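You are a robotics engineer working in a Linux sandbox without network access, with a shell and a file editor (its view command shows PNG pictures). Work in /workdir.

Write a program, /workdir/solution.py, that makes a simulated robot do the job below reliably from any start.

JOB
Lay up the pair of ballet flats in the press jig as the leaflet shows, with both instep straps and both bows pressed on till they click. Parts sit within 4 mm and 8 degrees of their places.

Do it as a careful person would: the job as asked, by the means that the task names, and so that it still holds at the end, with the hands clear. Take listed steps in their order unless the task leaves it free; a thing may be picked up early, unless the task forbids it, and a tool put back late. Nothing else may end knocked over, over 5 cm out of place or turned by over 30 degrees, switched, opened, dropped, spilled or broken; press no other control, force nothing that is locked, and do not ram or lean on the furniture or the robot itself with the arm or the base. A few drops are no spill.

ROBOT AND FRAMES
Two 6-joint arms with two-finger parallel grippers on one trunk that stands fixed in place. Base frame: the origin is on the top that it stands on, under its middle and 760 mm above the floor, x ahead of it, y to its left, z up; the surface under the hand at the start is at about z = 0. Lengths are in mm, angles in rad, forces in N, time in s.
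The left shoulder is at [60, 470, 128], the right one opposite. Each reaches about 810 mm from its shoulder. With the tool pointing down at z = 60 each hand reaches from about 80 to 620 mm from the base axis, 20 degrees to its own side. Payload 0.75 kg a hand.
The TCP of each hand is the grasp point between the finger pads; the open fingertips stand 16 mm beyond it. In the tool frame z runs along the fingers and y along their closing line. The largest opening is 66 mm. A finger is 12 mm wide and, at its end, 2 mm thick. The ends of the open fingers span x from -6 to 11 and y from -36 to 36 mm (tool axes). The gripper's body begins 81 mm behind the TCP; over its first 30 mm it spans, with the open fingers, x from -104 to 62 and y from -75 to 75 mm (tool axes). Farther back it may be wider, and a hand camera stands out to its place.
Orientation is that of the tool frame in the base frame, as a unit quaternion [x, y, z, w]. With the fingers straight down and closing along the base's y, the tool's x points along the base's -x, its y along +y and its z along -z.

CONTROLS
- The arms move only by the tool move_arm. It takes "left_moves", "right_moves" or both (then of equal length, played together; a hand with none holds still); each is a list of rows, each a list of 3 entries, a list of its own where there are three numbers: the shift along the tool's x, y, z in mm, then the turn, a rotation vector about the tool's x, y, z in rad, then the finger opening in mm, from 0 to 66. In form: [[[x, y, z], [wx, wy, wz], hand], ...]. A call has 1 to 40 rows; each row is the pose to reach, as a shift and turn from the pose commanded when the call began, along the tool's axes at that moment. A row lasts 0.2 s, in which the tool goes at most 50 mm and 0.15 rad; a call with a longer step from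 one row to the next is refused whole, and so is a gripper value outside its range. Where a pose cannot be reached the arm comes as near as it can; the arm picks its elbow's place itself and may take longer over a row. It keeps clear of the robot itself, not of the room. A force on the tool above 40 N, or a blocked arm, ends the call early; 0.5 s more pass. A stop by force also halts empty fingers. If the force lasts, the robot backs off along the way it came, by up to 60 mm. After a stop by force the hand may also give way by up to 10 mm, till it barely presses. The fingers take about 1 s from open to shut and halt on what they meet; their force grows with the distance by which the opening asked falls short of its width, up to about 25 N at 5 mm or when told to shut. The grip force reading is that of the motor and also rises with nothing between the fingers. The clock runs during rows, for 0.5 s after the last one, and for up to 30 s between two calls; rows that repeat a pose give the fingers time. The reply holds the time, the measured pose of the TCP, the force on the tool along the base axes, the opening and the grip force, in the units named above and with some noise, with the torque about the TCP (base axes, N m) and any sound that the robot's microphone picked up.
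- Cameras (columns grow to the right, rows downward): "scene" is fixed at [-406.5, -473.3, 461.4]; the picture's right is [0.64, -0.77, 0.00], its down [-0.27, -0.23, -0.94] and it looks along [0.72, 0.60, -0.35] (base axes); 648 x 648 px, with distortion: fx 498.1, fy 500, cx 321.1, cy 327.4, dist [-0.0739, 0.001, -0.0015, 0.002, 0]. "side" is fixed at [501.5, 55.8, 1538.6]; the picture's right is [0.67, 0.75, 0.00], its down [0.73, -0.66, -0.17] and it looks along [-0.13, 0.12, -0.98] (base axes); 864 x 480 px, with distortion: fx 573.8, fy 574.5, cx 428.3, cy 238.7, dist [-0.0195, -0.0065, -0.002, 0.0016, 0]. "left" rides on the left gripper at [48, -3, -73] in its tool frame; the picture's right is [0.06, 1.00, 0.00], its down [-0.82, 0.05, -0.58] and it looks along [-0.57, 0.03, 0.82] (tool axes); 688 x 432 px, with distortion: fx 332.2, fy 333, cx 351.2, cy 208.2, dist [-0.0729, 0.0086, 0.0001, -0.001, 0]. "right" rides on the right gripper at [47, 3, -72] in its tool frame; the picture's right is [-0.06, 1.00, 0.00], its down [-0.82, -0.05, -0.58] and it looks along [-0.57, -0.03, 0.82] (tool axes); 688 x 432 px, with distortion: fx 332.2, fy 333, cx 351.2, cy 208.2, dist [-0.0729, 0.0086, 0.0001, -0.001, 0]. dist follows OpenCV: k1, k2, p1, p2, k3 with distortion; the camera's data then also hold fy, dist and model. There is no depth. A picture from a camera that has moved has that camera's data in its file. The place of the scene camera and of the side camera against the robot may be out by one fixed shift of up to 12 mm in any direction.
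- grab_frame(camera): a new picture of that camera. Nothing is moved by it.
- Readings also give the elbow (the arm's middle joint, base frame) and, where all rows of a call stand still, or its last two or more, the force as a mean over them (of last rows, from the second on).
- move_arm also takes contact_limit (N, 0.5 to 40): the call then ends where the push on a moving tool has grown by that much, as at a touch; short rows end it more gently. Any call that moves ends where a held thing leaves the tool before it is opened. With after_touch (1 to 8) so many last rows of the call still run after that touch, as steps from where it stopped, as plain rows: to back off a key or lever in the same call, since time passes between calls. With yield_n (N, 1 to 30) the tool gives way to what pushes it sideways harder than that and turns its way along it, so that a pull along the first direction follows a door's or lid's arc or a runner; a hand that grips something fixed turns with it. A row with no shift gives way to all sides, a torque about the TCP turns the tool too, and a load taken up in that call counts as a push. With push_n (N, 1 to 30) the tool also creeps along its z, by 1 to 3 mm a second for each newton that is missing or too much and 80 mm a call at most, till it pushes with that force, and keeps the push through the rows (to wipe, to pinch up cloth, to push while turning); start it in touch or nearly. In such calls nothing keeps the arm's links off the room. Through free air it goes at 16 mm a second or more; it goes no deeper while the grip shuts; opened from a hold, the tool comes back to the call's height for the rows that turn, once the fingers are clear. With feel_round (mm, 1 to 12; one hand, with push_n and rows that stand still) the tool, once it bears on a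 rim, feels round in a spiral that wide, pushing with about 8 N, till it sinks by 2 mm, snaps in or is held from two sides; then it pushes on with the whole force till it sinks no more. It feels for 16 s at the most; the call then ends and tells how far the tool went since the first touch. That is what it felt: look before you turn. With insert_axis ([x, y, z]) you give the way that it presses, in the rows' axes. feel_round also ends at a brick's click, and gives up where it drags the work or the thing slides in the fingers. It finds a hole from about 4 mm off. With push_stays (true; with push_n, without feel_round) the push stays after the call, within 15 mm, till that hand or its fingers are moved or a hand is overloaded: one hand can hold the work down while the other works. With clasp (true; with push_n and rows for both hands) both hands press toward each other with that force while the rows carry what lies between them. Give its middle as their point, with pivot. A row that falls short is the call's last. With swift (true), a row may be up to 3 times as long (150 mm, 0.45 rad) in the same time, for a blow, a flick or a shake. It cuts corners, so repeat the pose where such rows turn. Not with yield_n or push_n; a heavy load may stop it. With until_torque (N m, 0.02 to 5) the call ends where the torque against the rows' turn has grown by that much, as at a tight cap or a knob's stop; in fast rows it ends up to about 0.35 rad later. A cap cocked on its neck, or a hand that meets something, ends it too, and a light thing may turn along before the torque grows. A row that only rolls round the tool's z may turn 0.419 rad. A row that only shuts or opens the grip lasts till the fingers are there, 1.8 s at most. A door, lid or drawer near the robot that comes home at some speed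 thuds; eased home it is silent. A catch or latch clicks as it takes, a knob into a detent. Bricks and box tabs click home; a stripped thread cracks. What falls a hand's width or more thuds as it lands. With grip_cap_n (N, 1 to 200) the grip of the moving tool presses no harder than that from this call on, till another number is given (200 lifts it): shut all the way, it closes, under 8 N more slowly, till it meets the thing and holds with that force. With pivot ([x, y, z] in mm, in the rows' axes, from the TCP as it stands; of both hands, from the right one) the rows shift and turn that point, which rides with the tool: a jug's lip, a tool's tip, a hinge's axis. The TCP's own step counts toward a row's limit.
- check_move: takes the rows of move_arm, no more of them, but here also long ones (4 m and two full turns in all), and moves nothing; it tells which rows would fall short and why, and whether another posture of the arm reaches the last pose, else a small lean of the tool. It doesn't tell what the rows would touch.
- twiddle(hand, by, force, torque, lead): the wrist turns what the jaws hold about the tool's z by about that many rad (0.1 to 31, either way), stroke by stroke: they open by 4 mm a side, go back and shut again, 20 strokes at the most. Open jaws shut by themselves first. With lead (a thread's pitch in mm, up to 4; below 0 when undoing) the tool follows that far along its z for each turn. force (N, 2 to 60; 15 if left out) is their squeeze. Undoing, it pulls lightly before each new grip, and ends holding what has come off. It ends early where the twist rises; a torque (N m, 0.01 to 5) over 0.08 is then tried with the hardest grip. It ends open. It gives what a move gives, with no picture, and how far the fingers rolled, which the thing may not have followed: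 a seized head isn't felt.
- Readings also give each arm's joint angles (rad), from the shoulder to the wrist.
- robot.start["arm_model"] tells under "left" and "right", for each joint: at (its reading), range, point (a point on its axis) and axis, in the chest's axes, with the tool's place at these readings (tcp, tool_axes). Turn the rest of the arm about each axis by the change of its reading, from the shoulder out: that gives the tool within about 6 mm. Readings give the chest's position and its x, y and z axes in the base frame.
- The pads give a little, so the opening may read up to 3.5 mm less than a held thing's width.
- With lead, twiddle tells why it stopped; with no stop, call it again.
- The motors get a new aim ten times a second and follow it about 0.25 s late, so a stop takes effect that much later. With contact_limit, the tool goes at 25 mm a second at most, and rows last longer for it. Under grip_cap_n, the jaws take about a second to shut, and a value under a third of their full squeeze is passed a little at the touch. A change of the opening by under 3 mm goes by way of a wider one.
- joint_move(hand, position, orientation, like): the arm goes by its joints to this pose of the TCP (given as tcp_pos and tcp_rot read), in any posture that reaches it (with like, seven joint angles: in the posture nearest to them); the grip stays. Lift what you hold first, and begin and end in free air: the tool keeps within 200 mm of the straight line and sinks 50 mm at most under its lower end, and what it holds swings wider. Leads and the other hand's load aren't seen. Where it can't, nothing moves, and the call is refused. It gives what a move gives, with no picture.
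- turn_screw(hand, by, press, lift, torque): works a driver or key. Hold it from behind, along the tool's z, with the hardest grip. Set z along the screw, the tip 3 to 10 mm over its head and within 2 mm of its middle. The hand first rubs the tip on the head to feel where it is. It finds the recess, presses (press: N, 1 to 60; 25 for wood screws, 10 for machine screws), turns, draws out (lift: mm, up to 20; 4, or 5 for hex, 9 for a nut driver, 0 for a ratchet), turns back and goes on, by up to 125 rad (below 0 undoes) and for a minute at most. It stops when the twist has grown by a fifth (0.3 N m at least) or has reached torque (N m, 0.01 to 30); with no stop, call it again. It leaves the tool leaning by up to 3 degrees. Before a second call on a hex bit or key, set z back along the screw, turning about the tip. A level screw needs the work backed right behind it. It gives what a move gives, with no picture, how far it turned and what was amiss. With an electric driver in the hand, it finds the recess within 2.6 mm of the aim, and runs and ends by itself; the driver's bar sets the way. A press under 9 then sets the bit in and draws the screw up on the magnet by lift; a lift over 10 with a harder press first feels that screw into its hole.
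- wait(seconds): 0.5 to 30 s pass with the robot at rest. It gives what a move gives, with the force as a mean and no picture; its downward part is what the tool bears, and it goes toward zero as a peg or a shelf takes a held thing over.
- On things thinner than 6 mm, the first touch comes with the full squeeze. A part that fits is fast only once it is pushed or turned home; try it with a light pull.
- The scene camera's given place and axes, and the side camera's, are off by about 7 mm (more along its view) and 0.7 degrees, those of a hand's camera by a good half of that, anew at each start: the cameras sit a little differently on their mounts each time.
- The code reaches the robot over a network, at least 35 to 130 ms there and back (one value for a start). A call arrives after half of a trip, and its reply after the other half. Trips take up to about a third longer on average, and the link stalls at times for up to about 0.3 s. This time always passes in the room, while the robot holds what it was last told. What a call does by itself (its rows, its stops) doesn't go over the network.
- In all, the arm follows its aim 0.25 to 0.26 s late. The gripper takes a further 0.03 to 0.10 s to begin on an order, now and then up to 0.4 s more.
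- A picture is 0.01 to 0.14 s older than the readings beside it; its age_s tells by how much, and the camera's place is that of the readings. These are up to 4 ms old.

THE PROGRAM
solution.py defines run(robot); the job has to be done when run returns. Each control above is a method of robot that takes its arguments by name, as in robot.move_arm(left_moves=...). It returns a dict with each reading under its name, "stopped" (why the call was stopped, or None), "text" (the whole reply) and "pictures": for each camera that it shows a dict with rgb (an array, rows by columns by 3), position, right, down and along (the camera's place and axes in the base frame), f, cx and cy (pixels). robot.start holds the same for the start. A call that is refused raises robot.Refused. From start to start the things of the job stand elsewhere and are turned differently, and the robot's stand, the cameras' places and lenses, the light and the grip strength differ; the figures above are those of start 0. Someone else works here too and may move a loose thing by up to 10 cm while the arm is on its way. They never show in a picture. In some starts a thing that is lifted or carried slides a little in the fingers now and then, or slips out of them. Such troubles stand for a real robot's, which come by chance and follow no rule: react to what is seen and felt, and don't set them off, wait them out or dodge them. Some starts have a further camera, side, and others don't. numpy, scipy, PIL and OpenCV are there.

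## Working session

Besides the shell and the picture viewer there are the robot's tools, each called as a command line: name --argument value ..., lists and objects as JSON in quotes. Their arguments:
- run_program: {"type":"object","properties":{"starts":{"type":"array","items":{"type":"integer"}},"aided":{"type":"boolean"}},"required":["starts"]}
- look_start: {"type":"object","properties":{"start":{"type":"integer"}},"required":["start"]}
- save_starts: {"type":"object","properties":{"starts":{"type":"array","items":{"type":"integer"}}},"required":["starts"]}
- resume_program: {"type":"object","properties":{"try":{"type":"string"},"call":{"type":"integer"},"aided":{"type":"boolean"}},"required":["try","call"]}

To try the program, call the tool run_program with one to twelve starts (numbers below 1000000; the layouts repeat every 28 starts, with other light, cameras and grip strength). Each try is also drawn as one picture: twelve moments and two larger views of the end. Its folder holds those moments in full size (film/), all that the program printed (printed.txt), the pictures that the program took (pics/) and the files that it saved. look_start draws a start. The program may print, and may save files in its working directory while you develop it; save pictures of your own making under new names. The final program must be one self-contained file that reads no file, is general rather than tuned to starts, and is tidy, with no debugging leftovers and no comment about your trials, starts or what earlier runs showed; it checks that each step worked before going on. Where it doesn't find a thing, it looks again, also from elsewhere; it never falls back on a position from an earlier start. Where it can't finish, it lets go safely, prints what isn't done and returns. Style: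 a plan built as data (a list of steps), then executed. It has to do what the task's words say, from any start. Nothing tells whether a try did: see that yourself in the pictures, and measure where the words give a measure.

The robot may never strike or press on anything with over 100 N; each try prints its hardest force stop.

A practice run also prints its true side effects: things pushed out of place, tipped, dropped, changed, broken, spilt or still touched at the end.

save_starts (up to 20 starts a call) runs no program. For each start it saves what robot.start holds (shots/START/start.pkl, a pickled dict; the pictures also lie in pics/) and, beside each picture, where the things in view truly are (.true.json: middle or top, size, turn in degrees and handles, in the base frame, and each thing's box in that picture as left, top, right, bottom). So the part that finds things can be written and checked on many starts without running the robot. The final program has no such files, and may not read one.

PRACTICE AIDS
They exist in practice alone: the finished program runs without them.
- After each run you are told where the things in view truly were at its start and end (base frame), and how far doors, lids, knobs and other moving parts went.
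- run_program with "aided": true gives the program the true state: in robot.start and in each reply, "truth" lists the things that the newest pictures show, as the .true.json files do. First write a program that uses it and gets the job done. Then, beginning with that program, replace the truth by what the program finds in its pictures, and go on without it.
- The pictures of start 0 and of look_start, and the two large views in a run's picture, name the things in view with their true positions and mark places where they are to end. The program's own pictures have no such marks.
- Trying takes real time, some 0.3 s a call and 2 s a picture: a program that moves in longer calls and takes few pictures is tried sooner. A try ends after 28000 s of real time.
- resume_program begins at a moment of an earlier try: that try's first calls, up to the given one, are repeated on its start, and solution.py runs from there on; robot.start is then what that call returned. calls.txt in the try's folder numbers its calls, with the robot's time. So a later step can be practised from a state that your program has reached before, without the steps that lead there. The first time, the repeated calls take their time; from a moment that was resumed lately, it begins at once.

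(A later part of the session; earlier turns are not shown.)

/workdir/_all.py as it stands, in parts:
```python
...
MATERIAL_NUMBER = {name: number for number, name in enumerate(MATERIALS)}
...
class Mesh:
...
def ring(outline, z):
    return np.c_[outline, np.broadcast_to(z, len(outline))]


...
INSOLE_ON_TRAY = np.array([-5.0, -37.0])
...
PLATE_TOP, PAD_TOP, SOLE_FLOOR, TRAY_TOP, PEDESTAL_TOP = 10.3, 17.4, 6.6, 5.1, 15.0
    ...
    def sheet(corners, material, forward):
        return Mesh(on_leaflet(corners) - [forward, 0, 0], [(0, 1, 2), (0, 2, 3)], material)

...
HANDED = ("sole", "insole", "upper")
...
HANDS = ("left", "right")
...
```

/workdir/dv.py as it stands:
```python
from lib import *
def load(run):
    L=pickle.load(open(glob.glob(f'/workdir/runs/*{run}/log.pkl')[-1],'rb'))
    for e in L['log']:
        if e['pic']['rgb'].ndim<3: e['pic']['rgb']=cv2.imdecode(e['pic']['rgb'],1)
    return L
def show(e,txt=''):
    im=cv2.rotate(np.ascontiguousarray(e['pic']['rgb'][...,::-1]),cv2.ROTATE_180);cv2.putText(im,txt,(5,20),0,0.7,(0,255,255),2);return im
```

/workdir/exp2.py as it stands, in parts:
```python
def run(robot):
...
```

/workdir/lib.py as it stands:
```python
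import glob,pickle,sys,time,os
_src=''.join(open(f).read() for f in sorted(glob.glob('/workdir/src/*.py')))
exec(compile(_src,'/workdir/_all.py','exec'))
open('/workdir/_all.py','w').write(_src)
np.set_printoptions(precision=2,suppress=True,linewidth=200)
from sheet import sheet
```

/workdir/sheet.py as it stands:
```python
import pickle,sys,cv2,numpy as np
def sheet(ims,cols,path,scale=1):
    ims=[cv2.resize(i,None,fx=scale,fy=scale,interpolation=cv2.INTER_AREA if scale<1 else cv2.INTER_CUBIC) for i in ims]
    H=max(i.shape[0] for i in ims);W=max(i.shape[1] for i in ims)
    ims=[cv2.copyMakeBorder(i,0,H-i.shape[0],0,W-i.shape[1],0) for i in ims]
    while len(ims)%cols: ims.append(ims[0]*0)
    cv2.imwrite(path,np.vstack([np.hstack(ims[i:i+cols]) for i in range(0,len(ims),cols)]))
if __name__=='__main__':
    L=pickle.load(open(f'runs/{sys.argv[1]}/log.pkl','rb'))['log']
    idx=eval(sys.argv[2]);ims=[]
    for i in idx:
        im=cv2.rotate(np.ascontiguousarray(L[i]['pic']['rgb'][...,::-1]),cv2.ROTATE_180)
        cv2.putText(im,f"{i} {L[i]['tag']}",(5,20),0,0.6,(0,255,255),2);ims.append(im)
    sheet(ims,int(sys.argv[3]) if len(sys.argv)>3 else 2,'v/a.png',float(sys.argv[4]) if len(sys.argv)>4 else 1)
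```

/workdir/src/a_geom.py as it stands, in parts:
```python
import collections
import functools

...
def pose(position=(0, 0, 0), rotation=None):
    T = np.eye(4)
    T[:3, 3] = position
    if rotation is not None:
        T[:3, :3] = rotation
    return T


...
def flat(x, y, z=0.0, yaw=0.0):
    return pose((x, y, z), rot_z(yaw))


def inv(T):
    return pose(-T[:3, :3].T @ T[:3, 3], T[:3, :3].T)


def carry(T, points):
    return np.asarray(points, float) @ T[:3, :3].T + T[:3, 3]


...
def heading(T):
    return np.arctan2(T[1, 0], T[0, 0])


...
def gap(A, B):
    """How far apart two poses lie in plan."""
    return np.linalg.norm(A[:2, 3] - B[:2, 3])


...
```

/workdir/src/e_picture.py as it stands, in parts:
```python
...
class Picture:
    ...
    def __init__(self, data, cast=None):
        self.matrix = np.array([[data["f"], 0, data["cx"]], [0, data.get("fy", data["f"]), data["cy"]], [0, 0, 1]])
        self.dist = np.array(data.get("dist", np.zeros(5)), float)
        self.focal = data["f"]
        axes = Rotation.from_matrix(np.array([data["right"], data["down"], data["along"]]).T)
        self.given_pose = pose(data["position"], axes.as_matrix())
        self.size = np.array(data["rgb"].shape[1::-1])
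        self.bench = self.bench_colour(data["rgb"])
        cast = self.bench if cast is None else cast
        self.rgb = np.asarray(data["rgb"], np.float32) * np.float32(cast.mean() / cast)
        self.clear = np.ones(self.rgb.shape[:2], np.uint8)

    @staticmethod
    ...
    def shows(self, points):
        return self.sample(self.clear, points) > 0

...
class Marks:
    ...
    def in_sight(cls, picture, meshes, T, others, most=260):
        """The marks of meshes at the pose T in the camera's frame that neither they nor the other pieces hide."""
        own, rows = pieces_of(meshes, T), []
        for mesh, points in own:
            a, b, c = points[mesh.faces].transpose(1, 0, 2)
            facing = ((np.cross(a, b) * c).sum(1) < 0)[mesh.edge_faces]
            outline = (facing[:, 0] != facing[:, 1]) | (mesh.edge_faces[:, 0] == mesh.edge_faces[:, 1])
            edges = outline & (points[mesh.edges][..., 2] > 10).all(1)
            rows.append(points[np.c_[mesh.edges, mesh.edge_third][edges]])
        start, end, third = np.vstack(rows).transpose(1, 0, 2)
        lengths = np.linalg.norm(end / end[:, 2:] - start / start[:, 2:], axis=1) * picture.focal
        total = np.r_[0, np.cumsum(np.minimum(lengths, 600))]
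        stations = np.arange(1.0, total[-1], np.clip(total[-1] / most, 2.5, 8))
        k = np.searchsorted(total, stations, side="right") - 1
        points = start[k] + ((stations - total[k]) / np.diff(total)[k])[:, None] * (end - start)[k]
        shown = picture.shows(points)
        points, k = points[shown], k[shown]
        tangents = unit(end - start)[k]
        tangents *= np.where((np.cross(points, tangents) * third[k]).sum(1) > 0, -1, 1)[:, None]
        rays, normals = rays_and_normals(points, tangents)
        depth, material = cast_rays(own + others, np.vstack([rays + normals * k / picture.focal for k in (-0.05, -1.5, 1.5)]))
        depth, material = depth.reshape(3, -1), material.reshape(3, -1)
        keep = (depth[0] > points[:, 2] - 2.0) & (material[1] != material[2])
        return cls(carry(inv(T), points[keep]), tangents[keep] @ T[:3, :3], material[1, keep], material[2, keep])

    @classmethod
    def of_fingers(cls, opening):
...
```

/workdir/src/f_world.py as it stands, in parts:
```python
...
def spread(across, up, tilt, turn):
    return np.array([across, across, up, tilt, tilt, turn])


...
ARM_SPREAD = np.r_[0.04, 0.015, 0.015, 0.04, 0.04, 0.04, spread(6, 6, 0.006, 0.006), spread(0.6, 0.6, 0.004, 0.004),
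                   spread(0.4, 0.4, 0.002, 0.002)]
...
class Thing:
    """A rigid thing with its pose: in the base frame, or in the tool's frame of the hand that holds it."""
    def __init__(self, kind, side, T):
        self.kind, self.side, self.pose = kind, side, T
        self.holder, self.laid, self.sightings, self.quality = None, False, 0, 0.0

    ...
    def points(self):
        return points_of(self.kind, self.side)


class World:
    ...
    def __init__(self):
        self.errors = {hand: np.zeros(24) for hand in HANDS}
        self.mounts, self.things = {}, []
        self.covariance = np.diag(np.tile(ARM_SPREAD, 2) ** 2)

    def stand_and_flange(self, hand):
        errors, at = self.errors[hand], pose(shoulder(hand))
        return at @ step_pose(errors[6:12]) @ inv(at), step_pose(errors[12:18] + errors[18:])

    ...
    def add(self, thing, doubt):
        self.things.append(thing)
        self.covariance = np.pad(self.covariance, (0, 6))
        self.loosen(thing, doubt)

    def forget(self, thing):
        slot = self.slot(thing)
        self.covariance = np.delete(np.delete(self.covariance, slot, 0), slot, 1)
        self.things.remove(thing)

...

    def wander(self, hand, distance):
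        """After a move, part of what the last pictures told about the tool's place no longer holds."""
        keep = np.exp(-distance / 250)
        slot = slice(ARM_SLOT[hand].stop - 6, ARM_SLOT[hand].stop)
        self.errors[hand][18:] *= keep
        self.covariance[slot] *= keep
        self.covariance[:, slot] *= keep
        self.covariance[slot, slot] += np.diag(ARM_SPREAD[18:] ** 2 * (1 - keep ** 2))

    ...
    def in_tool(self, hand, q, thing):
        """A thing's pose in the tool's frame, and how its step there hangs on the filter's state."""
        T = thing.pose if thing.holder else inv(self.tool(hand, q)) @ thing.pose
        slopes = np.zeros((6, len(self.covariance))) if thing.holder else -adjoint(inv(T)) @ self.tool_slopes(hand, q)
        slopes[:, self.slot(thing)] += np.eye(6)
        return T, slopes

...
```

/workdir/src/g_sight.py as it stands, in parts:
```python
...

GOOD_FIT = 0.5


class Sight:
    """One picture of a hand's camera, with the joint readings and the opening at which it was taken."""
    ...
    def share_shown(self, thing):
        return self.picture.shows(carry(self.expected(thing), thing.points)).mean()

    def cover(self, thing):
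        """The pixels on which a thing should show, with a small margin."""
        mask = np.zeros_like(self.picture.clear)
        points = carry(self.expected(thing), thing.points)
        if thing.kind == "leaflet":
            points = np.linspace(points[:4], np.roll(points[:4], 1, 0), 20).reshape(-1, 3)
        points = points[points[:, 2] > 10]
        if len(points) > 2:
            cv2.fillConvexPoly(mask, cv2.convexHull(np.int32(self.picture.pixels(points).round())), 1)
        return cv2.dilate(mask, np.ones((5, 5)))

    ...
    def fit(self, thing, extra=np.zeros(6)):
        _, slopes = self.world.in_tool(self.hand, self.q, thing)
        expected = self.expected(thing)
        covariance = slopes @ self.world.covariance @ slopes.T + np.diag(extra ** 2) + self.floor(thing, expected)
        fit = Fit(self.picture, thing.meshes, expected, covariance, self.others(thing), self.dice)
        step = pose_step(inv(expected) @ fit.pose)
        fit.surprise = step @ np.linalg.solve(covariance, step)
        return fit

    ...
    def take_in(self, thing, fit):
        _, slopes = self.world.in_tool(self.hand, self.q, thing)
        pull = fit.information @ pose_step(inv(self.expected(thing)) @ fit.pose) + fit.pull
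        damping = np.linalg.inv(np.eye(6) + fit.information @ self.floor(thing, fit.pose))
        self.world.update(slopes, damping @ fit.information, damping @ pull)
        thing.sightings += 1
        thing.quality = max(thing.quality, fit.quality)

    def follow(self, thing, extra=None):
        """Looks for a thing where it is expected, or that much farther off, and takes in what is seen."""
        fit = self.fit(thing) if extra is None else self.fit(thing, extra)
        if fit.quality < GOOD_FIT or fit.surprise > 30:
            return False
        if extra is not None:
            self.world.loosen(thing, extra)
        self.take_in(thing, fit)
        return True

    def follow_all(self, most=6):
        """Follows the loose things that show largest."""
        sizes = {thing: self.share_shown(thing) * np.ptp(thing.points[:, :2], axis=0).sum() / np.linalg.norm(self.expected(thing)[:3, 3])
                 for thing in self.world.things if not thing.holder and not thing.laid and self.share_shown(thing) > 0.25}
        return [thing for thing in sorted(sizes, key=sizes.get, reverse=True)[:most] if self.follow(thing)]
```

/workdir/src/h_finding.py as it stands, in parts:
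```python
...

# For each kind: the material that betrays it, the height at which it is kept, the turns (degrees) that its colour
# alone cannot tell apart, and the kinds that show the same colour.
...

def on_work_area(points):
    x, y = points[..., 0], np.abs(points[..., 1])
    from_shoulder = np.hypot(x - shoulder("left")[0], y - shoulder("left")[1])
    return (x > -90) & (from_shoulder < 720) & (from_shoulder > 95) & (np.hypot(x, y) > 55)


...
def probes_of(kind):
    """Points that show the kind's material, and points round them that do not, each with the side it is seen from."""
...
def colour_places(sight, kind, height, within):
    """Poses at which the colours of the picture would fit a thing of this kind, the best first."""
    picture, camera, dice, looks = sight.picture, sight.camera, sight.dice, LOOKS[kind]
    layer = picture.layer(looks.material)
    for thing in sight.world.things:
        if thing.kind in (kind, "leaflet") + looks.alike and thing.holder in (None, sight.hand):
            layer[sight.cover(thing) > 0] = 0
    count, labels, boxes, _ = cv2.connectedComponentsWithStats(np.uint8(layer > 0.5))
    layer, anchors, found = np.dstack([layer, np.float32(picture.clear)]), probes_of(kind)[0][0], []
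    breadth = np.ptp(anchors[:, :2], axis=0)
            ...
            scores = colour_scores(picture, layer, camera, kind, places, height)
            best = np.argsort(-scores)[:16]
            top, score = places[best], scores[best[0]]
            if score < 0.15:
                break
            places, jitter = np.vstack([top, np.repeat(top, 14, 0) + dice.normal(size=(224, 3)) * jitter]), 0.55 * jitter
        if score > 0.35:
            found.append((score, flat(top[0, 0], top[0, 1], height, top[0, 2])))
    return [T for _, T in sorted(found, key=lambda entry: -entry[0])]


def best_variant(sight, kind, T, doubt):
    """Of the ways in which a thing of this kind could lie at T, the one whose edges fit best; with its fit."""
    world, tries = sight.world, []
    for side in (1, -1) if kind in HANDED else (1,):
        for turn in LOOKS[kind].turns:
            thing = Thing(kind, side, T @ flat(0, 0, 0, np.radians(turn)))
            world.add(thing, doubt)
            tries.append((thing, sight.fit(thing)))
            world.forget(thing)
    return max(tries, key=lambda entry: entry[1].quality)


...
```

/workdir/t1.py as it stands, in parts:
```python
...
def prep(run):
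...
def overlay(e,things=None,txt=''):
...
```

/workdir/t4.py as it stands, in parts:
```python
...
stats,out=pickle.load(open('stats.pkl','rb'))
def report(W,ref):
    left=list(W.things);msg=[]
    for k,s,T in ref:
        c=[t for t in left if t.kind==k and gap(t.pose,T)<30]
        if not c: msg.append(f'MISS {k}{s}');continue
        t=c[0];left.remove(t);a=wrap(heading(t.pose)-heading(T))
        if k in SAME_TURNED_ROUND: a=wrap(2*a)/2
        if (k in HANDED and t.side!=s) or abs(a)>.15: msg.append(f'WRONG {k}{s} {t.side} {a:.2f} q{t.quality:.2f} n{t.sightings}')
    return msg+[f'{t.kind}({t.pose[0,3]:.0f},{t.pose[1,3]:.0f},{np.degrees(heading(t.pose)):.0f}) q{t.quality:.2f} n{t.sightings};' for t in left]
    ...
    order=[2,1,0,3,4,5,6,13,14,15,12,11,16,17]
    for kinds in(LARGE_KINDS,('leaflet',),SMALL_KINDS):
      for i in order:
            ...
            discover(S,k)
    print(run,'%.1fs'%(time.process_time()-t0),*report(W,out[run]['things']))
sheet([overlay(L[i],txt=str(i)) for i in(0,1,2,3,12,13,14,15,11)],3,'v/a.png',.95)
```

```bash
cd /workdir; python3 - <<'E'
s=open('/workdir/src/e_picture.py').read()
s=s.replace('''        keep = (depth[0] > points[:, 2] - 2.0) & (material[1] != material[2])
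''','''        keep = (depth[0] > points[:, 2] - 2.0) & (material[1] != material[2])
        keep &= np.isin(material[1], [MATERIAL_NUMBER[mesh.material] for mesh in meshes])
        keep &= (material[2] != MATERIAL_NUMBER["lining"]) | (material[1] == MATERIAL_NUMBER["piping"])
''')
s=s.replace('''        self.clear = np.ones(self.rgb.shape[:2], np.uint8)
''','''        self.clear = np.ones(self.rgb.shape[:2], np.uint8)
''')
open('/workdir/src/e_picture.py','w').write(s)
s=open('/workdir/src/f_world.py').read()
s=s.replace('''    def stand_and_flange''','''    @contextlib.contextmanager
    def supposing(self):
        """What is added or taken in within this block is undone after it."""
        things, covariance = list(self.things), self.covariance.copy()
        errors, poses = {hand: self.errors[hand].copy() for hand in HANDS}, [thing.pose for thing in things]
        yield
        self.things, self.covariance, self.errors = things, covariance, errors
        for thing, T in zip(things, poses):
            thing.pose = T

    def start_anew(self):
        """Forgets the things, and keeps the arms' errors as a good guess only."""
        self.things = []
        self.covariance = 3 * self.covariance[:48, :48] + 0.01 * np.diag(np.tile(ARM_SPREAD, 2) ** 2)

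    def stand_and_flange''')
s=s.replace("self.holder, self.laid, self.sightings, self.quality = None, False, 0, 0.0","self.holder, self.laid, self.quality = None, False, 0.0")
open('/workdir/src/f_world.py','w').write(s)
s=open('/workdir/src/a_geom.py').read()
s=s.replace('import functools','import contextlib\nimport functools')
open('/workdir/src/a_geom.py','w').write(s)
s=open('/workdir/src/g_sight.py').read()
s=s.replace('''        thing.sightings += 1
        thing.quality = max(thing.quality, fit.quality)
''','')
s=s.replace('''        _, slopes = self.world.in_tool(self.hand, self.q, thing)
        expected = self.expected(thing)
''','''        self.world.wander(self.hand, self.q)
        _, slopes = self.world.in_tool(self.hand, self.q, thing)
        expected = self.expected(thing)
''')
s=s.replace('''        sizes = {thing: self.share_shown(thing) * np.ptp(thing.points[:, :2], axis=0).sum() / np.linalg.norm(self.expected(thing)[:3, 3])
                 for thing in self.world.things if not thing.holder and not thing.laid and self.share_shown(thing) > 0.25}
        return [thing for thing in sorted(sizes, key=sizes.get, reverse=True)[:most] if self.follow(thing)]
''','''        things = [thing for thing in self.world.things if not thing.holder and not thing.laid and thing.kind != "leaflet"]
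        things = sorted((thing for thing in things if self.share_shown(thing) > 0.3), key=self.size_shown, reverse=True)
        return [thing for thing in things[:most] if self.follow(thing)]
''')
s=s.replace('''    def cover(self''','''    def size_shown(self, thing):
        return self.share_shown(thing) * np.ptp(thing.points[:, :2], axis=0).sum() / np.linalg.norm(self.expected(thing)[:3, 3])

    def cover(self''')
s=s.replace("return self.picture.shows(carry(self.expected(thing), thing.points)).mean()","""points = probes_of("leaflet")[0][0] if thing.kind == "leaflet" else thing.points
        return self.picture.shows(carry(self.expected(thing), points)).mean()""")
s=s.replace("if fit.quality < GOOD_FIT or fit.surprise > 30:","if fit.quality < 0.75 * LOOKS[thing.kind].quality or fit.surprise > 30:")
s=s.replace('''GOOD_FIT = 0.5


''','')
open('/workdir/src/g_sight.py','w').write(s)
s=open('/workdir/src/f_world.py').read()
s=s.replace('''    def wander(self, hand, distance):
        """After a move, part of what the last pictures told about the tool's place no longer holds."""
        keep = np.exp(-distance / 250)
''','''    def wander(self, hand, q):
        """In a new posture, part of what the last pictures told about the tool's place no longer holds."""
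        keep, self.postures[hand] = np.exp(-1.5 * np.linalg.norm(q - self.postures.get(hand, q))), q
''').replace("self.mounts, self.things = {}, []","self.mounts, self.postures, self.things = {}, {}, []")
s=s.replace('''        errors, poses = {hand: self.errors[hand].copy() for hand in HANDS}, [thing.pose for thing in things]
        yield
        self.things, self.covariance, self.errors = things, covariance, errors
''','''        errors, poses = {hand: self.errors[hand].copy() for hand in HANDS}, [thing.pose for thing in things]
        postures = dict(self.postures)
        yield
        self.things, self.covariance, self.errors, self.postures = things, covariance, errors, postures
''')
open('/workdir/src/f_world.py','w').write(s)
s=open('/workdir/src/h_finding.py').read()
a=s.index('# For each kind');b=s.index('def on_work_area')
s=s[:a]+'''# For each kind: the material that betrays it, the height at which it is kept, the share of its edges that shows in a
# true fit, the turns (degrees) that its colour alone cannot tell apart, and the kinds that show the same colour.
Looks = collections.namedtuple("Looks", "material height quality turns alike")
LOOKS = {
    "insole": Looks("insole", PEDESTAL_TOP, 0.78, (0, 180), ()),
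    "upper": Looks("pink", 0, 0.58, (0, 180), ()),
    "sole": Looks("sole", 0, 0.70, (0, 180), ("tray",)),
    "jig": Looks("rubber", 0, 0.62, (0, 180), ()),
    "leaflet": Looks("pink", 0, 0.65, (0,), ("upper",)),
    "tray": Looks("wood", 0, 0.65, (0,), ("sole",)),
    "heel": Looks("heel", 0, 0.78, (0, 60, 120, 180, 240, 300), ("upper",)),
    "cushion": Looks("cushion", PEDESTAL_TOP, 0.78, (0, 90), ()),
    "gel": Looks("gel", PEDESTAL_TOP, 0.70, (0, 45, 90, 135), ()),
    "shank": Looks("steel", PEDESTAL_TOP, 0.78, (0,), ("jig",)),
    "strap": Looks("pink", 0, 0.72, (0,), ("upper",)),
    "bow": Looks("gold", 0, 0.60, (0, 30, 60, 90, 120, 150), ("upper", "strap")),
}
LARGE_KINDS = ("insole", "upper", "sole", "jig", "leaflet", "tray")


'''+s[b:]
s=s.replace("from_shoulder < 720","from_shoulder < 670")
a=s.index('def best_variant')
s=s[:a]+'''def take_in_all(sights, thing, doubt):
    """Adds a thing and fits it in each of the sights; returns the mean quality of these fits."""
    sights[0].world.add(thing, doubt)
    qualities, weights = [], []
    for sight in sights:
        fit = sight.fit(thing)
        if fit.quality > 0.4 and fit.surprise < 30:
            sight.take_in(thing, fit)
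        elif not qualities:
            return 0.0
        qualities.append(fit.quality * (fit.surprise < 30))
        weights.append(fit.count)
    return np.average(qualities, weights=weights) if sum(weights) > (60 if thing.kind in LARGE_KINDS else 14) else 0.0


def best_variant(sights, first, kind, T, doubt):
    """Of the ways in which a thing could lie at T, the one that fits best in the first sight and two good others."""
    stand_in = Thing(kind, 1, T)
    others = sorted((sight for sight in sights if sight is not first and sight.share_shown(stand_in) > 0.45),
                    key=lambda sight: -sight.size_shown(stand_in))
    chosen, tries = [first] + others[:2], []
    for side in (1, -1) if kind in HANDED else (1,):
        for turn in LOOKS[kind].turns:
            start = T @ flat(0, 0, 0, np.radians(turn))
            with first.world.supposing():
                thing = Thing(kind, side, start)
                quality = take_in_all(chosen, thing, doubt)
            tries.append((quality, side, thing.pose @ pose((0, 0, start[2, 3] - thing.pose[2, 3])), chosen))
    return max(tries, key=lambda entry: entry[0])


def discover(sights, kind, within=on_work_area, astray=False):
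    """Adds the things of this kind that the sights show and the world does not know yet; returns them."""
    world, large, height = sights[0].world, kind in LARGE_KINDS, 6.0 if astray else LOOKS[kind].height
    doubt = spread(8 if large else 4, 8 if astray else 0.4, 0.08 if astray else 0.004, 0.08 if large else 0.22)
    places = sorted((entry + (sight,) for sight in sights for entry in colour_places(sight, kind, height, within)),
                    key=lambda entry: -entry[0])
    tried, new = [], []
    for _, T, sight in places[:14]:
        known = [thing.pose for thing in world.things if thing.kind == kind and not thing.holder]
        if any(gap(T, other) < (45 if large else 22) for other in known) or sum(gap(T, other) < 15 for other in tried) > 1:
            continue
        tried.append(T)
        quality, side, T, chosen = best_variant(sights, sight, kind, T, doubt)
        if quality > LOOKS[kind].quality:
            new.append(Thing(kind, side, flat(*T[:3, 3], heading(T))))
            new[-1].quality = take_in_all(chosen, new[-1], doubt)
            if kind in ("jig", "leaflet"):
                break
    return new


def find_tray(sights, insole):
    world, T = sights[0].world, insole.pose @ flat(*-INSOLE_ON_TRAY * [1, insole.side], -PEDESTAL_TOP)
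    tray = Thing("tray", 1, T)
    chosen = sorted(sights, key=lambda sight: -sight.size_shown(tray))[:3]
    if take_in_all(chosen, tray, spread(3, 0.4, 0.004, 0.02)) < LOOKS["tray"].quality:
        world.forget(tray)


def over(things, margin=0.0):
    """A test of whether points lie, in plan, within the bounds of any of these things."""
    def test(points):
        hits = np.zeros(len(points), bool)
        for thing in things:
            local = carry(inv(thing.pose), ring(points[:, :2], 0))[:, :2]
            hits |= ((local > thing.points[:, :2].min(0) - margin) & (local < thing.points[:, :2].max(0) + margin)).all(1)
        return hits
    return test


def take_stock(sights):
    """Works out the arms' errors from the large parts, then finds all things with these errors known."""
    world = sights[0].world
    for sight in sights:
        sight.follow_all()
        for kind in ("insole", "upper", "sole"):
            discover([sight], kind)
    world.start_anew()
    for insole in discover(sights, "insole"):
        find_tray(sights, insole)
    for kind in ("upper", "sole", "jig", "leaflet"):
        discover(sights, kind)
    for sight in sights:
        sight.follow_all()
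    trays = [thing for thing in world.things if thing.kind == "tray"]
    for kind in ("heel", "strap", "bow", "cushion", "gel", "shank"):
        discover(sights, kind, over(trays) if LOOKS[kind].height else on_work_area)
'''
s=s.replace('''    return [T for _, T in sorted(found, key=lambda entry: -entry[0])]''','''    return found''').replace("would fit a thing of this kind, the best first.","would fit a thing of this kind, each with its score.")
open('/workdir/src/h_finding.py','w').write(s)
s=open('/workdir/t4.py').read()
a=s.index("    for kinds in");b=s.index("    print(run")
s=s[:a]+"    take_stock([L[i]['S'] for i in order])\n"+s[b:]
s=s.replace(" n{t.sightings}","").replace("*report(W,out[run]['things']))","*report(W,out[run]['things']),'| minq',*[f'{t.kind}:{t.quality:.2f}' for t in W.things if 0<t.quality<LOOKS[t.kind].quality+.08])")
s=s.replace("    left=list(W.things);msg=[]\n","""    left=list(W.things);msg=[]
    pairs=[(T[:2,3]@[1,1j],t.pose[:2,3]@[1,1j]) for k,s,T in ref for t in left if t.kind==k and gap(t.pose,T)<45]
    a,b=np.array(pairs).T;r=((a-a.mean())*np.conj(b-b.mean())).sum();r/=abs(r);e=np.abs((b-b.mean())*r+a.mean()-a);msg.append('err %.1f/%.1f'%(np.median(e),e.max()))
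    G=flat(a.mean().real,a.mean().imag,0,np.angle(r))@flat(-b.mean().real,-b.mean().imag);ref=[(k,s,inv(G)@T) for k,s,T in ref]
""")
open('/workdir/t4.py','w').write(s)
E
python3 t4.py 28 29 30 31 32 > a.txt & python3 t4.py 33 34 35 36 37; wait; cat a.txt
```

```text
33 33.8s err 0.6/1.0 leaflet(466,216,-1) q0.78; strap(443,-90,81) q0.89; bow(459,-269,43) q0.73; | minq upper:0.59 upper:0.62 sole:0.76 jig:0.69
34 23.0s err 0.4/0.7 leaflet(497,-23,2) q0.86; strap(604,-377,-145) q0.86; bow(505,-400,-6) q0.80; | minq
35 26.5s err 0.2/0.5 leaflet(492,19,2) q0.73; strap(516,-248,-89) q0.92; bow(450,-413,-157) q0.71; | minq upper:0.62
36 28.7s err 0.3/0.6 leaflet(478,154,3) q0.87; strap(282,-53,-130) q0.88; bow(574,-269,40) q0.81; | minq
37 26.5s err 0.5/1.9 MISS jig1 leaflet(473,81,4) q0.86; strap(111,-199,-69) q0.89; bow(502,-344,-4) q0.76; | minq upper:0.65
28 31.7s err 0.4/1.5 leaflet(465,164,-10) q0.86; strap(575,-149,-62) q0.98; bow(510,-128,-164) q0.73; | minq upper:0.60 jig:0.69 shank:0.80
29 29.4s err 1.9/6.9 MISS heel1 MISS jig1 leaflet(464,95,-6) q0.84; strap(167,-288,94) q0.88; bow(518,-323,28) q0.75; | minq sole:0.77 sole:0.70
30 26.3s err 0.4/2.2 MISS upper-1 strap(547,-493,-142) q0.82; bow(431,-444,11) q0.70; | minq upper:0.65
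31 37.4s err 5.7/17.2 MISS sole-1 MISS upper-1 leaflet(457,229,-7) q0.85; strap(404,-348,-175) q0.89; | minq insole:0.79 cushion:0.79
32 24.1s err 0.4/1.0 WRONG bow1 1 -0.38 q0.72 leaflet(510,61,1) q0.71; strap(499,-177,54) q0.94; bow(544,-409,19) q0.75; | minq sole:0.77 leaflet:0.71
```

```bash
cd /workdir; cat > t6.py <<'E'
import lib
from t1 import *
import t1
old=lib.best_variant
def bv(sights,first,kind,T,doubt):
    r=old(sights,first,kind,T,doubt)
    if kind in sys.argv[2].split(','): print(len(sights),IDX[id(first)],kind,'at %.0f %.0f %.0f'%(*T[:2,3],np.degrees(heading(T))),'-> q %.2f side %d %.0f %.0f %.0f'%(r[0],r[1],*r[2][:2,3],np.degrees(heading(r[2]))),[IDX[id(s)] for s in r[3]])
    return r
lib.best_variant=bv
L,W=prep('start'+sys.argv[1]);IDX={id(e['S']):i for i,e in enumerate(L)}
order=[2,1,0,3,4,5,6,13,14,15,12,11,16,17]
import cProfile
cProfile.run("take_stock([L[i]['S'] for i in order])",'p.prof')
print([W.errors[h][:12]*np.r_[[1000]*6,1,1,1,1000,1000,1000] for h in HANDS])
sheet([overlay(L[i],txt=str(i)) for i in(0,1,2,3,11,12,13,14,15)],3,'v/a.png',.95)
E
python3 t6.py 31 insole,sole,upper,jig; python3 -c "
import pstats;pstats.Stats('p.prof').sort_stats('tottime').print_stats(14)" | tail -18
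```

```text
1 2 insole at 319 -162 -3 -> q 0.98 side -1 317 -158 -7 [2]
1 2 upper at 339 16 -175 -> q 0.00 side 1 339 16 -175 [2]
1 2 sole at 337 -53 -1 -> q 0.86 side -1 335 -57 -3 [2]
1 2 sole at 306 -213 -177 -> q 0.00 side 1 306 -213 -177 [2]
1 1 upper at 337 28 -3 -> q 0.83 side -1 336 23 -5 [1]
1 1 sole at 301 -216 -17 -> q 0.00 side 1 301 -216 -17 [1]
1 0 sole at 226 -202 -26 -> q 0.00 side 1 226 -202 -26 [0]
1 3 sole at 314 -837 -8 -> q 0.42 side -1 312 -832 -3 [3]
1 3 sole at 290 -233 154 -> q 0.00 side 1 290 -233 154 [3]
1 4 sole at 334 -837 -176 -> q 0.42 side -1 338 -840 0 [4]
1 4 sole at 333 -956 -176 -> q 0.59 side -1 335 -957 -1 [4]
1 4 sole at 402 -995 95 -> q 0.00 side 1 402 -995 95 [4]
1 4 sole at 369 -181 107 -> q 0.00 side 1 369 -181 107 [4]
1 5 insole at 329 -999 176 -> q 0.45 side 1 329 -1002 -179 [5]
1 5 sole at 340 -1072 0 -> q 0.49 side -1 338 -1072 -1 [5]
1 5 sole at 320 -832 -2 -> q 0.00 side 1 320 -832 -2 [5]
1 5 sole at 341 -956 -1 -> q 0.49 side -1 340 -956 -1 [5]
1 5 sole at 232 -1116 83 -> q 0.00 side 1 232 -1116 83 [5]
1 6 sole at 335 -839 -177 -> q 0.46 side -1 338 -839 -1 [6]
1 13 insole at 324 575 -8 -> q 0.94 side 1 328 580 -7 [13]
1 13 insole at 620 365 -34 -> q 0.43 side -1 620 365 149 [13]
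1 13 insole at 699 381 -114 -> q 0.43 side 1 702 382 66 [13]
1 13 insole at 630 160 56 -> q 0.53 side -1 619 168 59 [13]
1 13 insole at 622 226 -32 -> q 0.43 side 1 618 232 145 [13]
1 13 upper at 227 336 3 -> q 0.71 side 1 231 340 -3 [13]
1 13 sole at 303 436 3 -> q 0.74 side 1 301 435 3 [13]
1 13 sole at 356 643 -2 -> q 0.00 side 1 356 643 -2 [13]
1 13 sole at 259 599 37 -> q 0.00 side 1 259 599 37 [13]
1 14 sole at 335 644 170 -> q 0.00 side 1 335 644 170 [14]
1 15 sole at 334 640 5 -> q 0.00 side 1 334 640 5 [15]
1 12 sole at 266 -223 -176 -> q 0.42 side -1 268 -219 -1 [12]
1 12 sole at 204 -134 -91 -> q 0.45 side -1 205 -130 -91 [12]
1 12 sole at 206 -135 -91 -> q 0.45 side 1 206 -131 -90 [12]
1 11 sole at 210 -144 81 -> q 0.50 side 1 210 -134 82 [11]
1 16 sole at 338 637 2 -> q 0.00 side 1 338 637 2 [16]
1 17 sole at 280 609 97 -> q 0.00 side 1 280 609 97 [17]
14 13 insole at 320 586 -6 -> q 0.96 side 1 323 584 -4 [13, 14, 16]
14 12 insole at 273 -154 -2 -> q 0.63 side -1 284 -155 -3 [12, 1, 3]
14 0 insole at 312 -156 -2 -> q 0.79 side -1 312 -157 -5 [0, 1, 12]
14 13 insole at 728 408 -118 -> q 0.24 side 1 732 410 61 [13, 14]
14 13 insole at 687 262 -99 -> q 0.35 side 1 682 268 -95 [13, 14]
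14 13 insole at 653 179 56 -> q 0.45 side -1 655 174 -121 [13]
14 13 insole at 642 385 -33 -> q 0.35 side -1 633 385 152 [13, 14]
14 14 upper at 238 340 1 -> q 0.74 side 1 235 341 -0 [14, 13, 12]
14 12 upper at 289 31 2 -> q 0.56 side -1 291 31 -4 [12, 1]
14 1 upper at 330 30 -2 -> q 0.55 side -1 334 25 -5 [1, 12]
14 2 upper at 330 27 175 -> q 0.57 side -1 334 24 -5 [2, 12, 1]
14 12 upper at 331 320 163 -> q 0.00 side 1 331 320 163 [12, 13, 11]
14 15 sole at 301 435 5 -> q 0.86 side 1 301 436 5 [15, 14, 12]
14 1 sole at 330 -57 2 -> q 0.67 side -1 327 -60 -2 [1, 12, 2]
14 12 sole at 292 -58 -0 -> q 0.52 side -1 291 -57 -0 [12, 1, 3]
14 4 sole at 333 -832 -176 -> q 0.38 side -1 337 -837 -0 [4, 5, 3]
14 5 sole at 337 -1063 -4 -> q 0.49 side -1 336 -1066 -1 [5]
14 5 sole at 339 -949 1 -> q 0.53 side -1 339 -953 -0 [5, 4]
14 5 sole at 317 -826 -1 -> q 0.00 side 1 317 -826 -1 [5, 4, 3]
14 3 sole at 313 -830 -1 -> q 0.32 side -1 311 -826 -2 [3, 5, 4]
14 3 sole at 330 -61 -2 -> q 0.68 side -1 328 -60 -3 [3, 1, 12]
14 4 sole at 334 -956 9 -> q 0.54 side -1 331 -954 -1 [4, 5]
14 14 jig at 321 189 -1 -> q 0.77 side 1 318 196 -1 [14, 12, 11]
[array([ 30.94,  -5.83,  -0.96, -18.6 ,  -8.21,  72.37,  -1.02,   1.6 ,  -1.63,  -0.28,   3.44,  -0.92]), array([-40.29,  -5.09,   2.01,  21.72,  21.5 , -76.48,  10.61,   2.56,   0.35,   9.06,  11.84,  -1.05])]

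   ncalls  tottime  percall  cumtime  percall filename:lineno(function)
   185822    2.152    0.000    2.152    0.000 {method 'reduce' of 'numpy.ufunc' objects}
      565    1.598    0.003    4.158    0.007 /workdir/_all.py:621(search)
    15073    1.006    0.000    1.006    0.000 {method 'nonzero' of 'numpy.ndarray' objects}
     1487    0.761    0.001    2.510    0.002 /workdir/_all.py:467(cast_rays)
     1155    0.752    0.001    1.949    0.002 /workdir/_all.py:932(colour_scores)
     4776    0.745    0.000    1.497    0.000 /workdir/_all.py:457(likeness)
    14329    0.700    0.000    1.027    0.000 /workdir/_all.py:413(pixels)
     2486    0.578    0.000    0.578    0.000 /workdir/_all.py:452(tint)
    14264    0.398    0.000    0.398    0.000 {remap}
      196    0.395    0.002    2.186    0.011 /workdir/_all.py:441(layer)
      196    0.352    0.002    5.580    0.028 /workdir/_all.py:949(colour_places)
```

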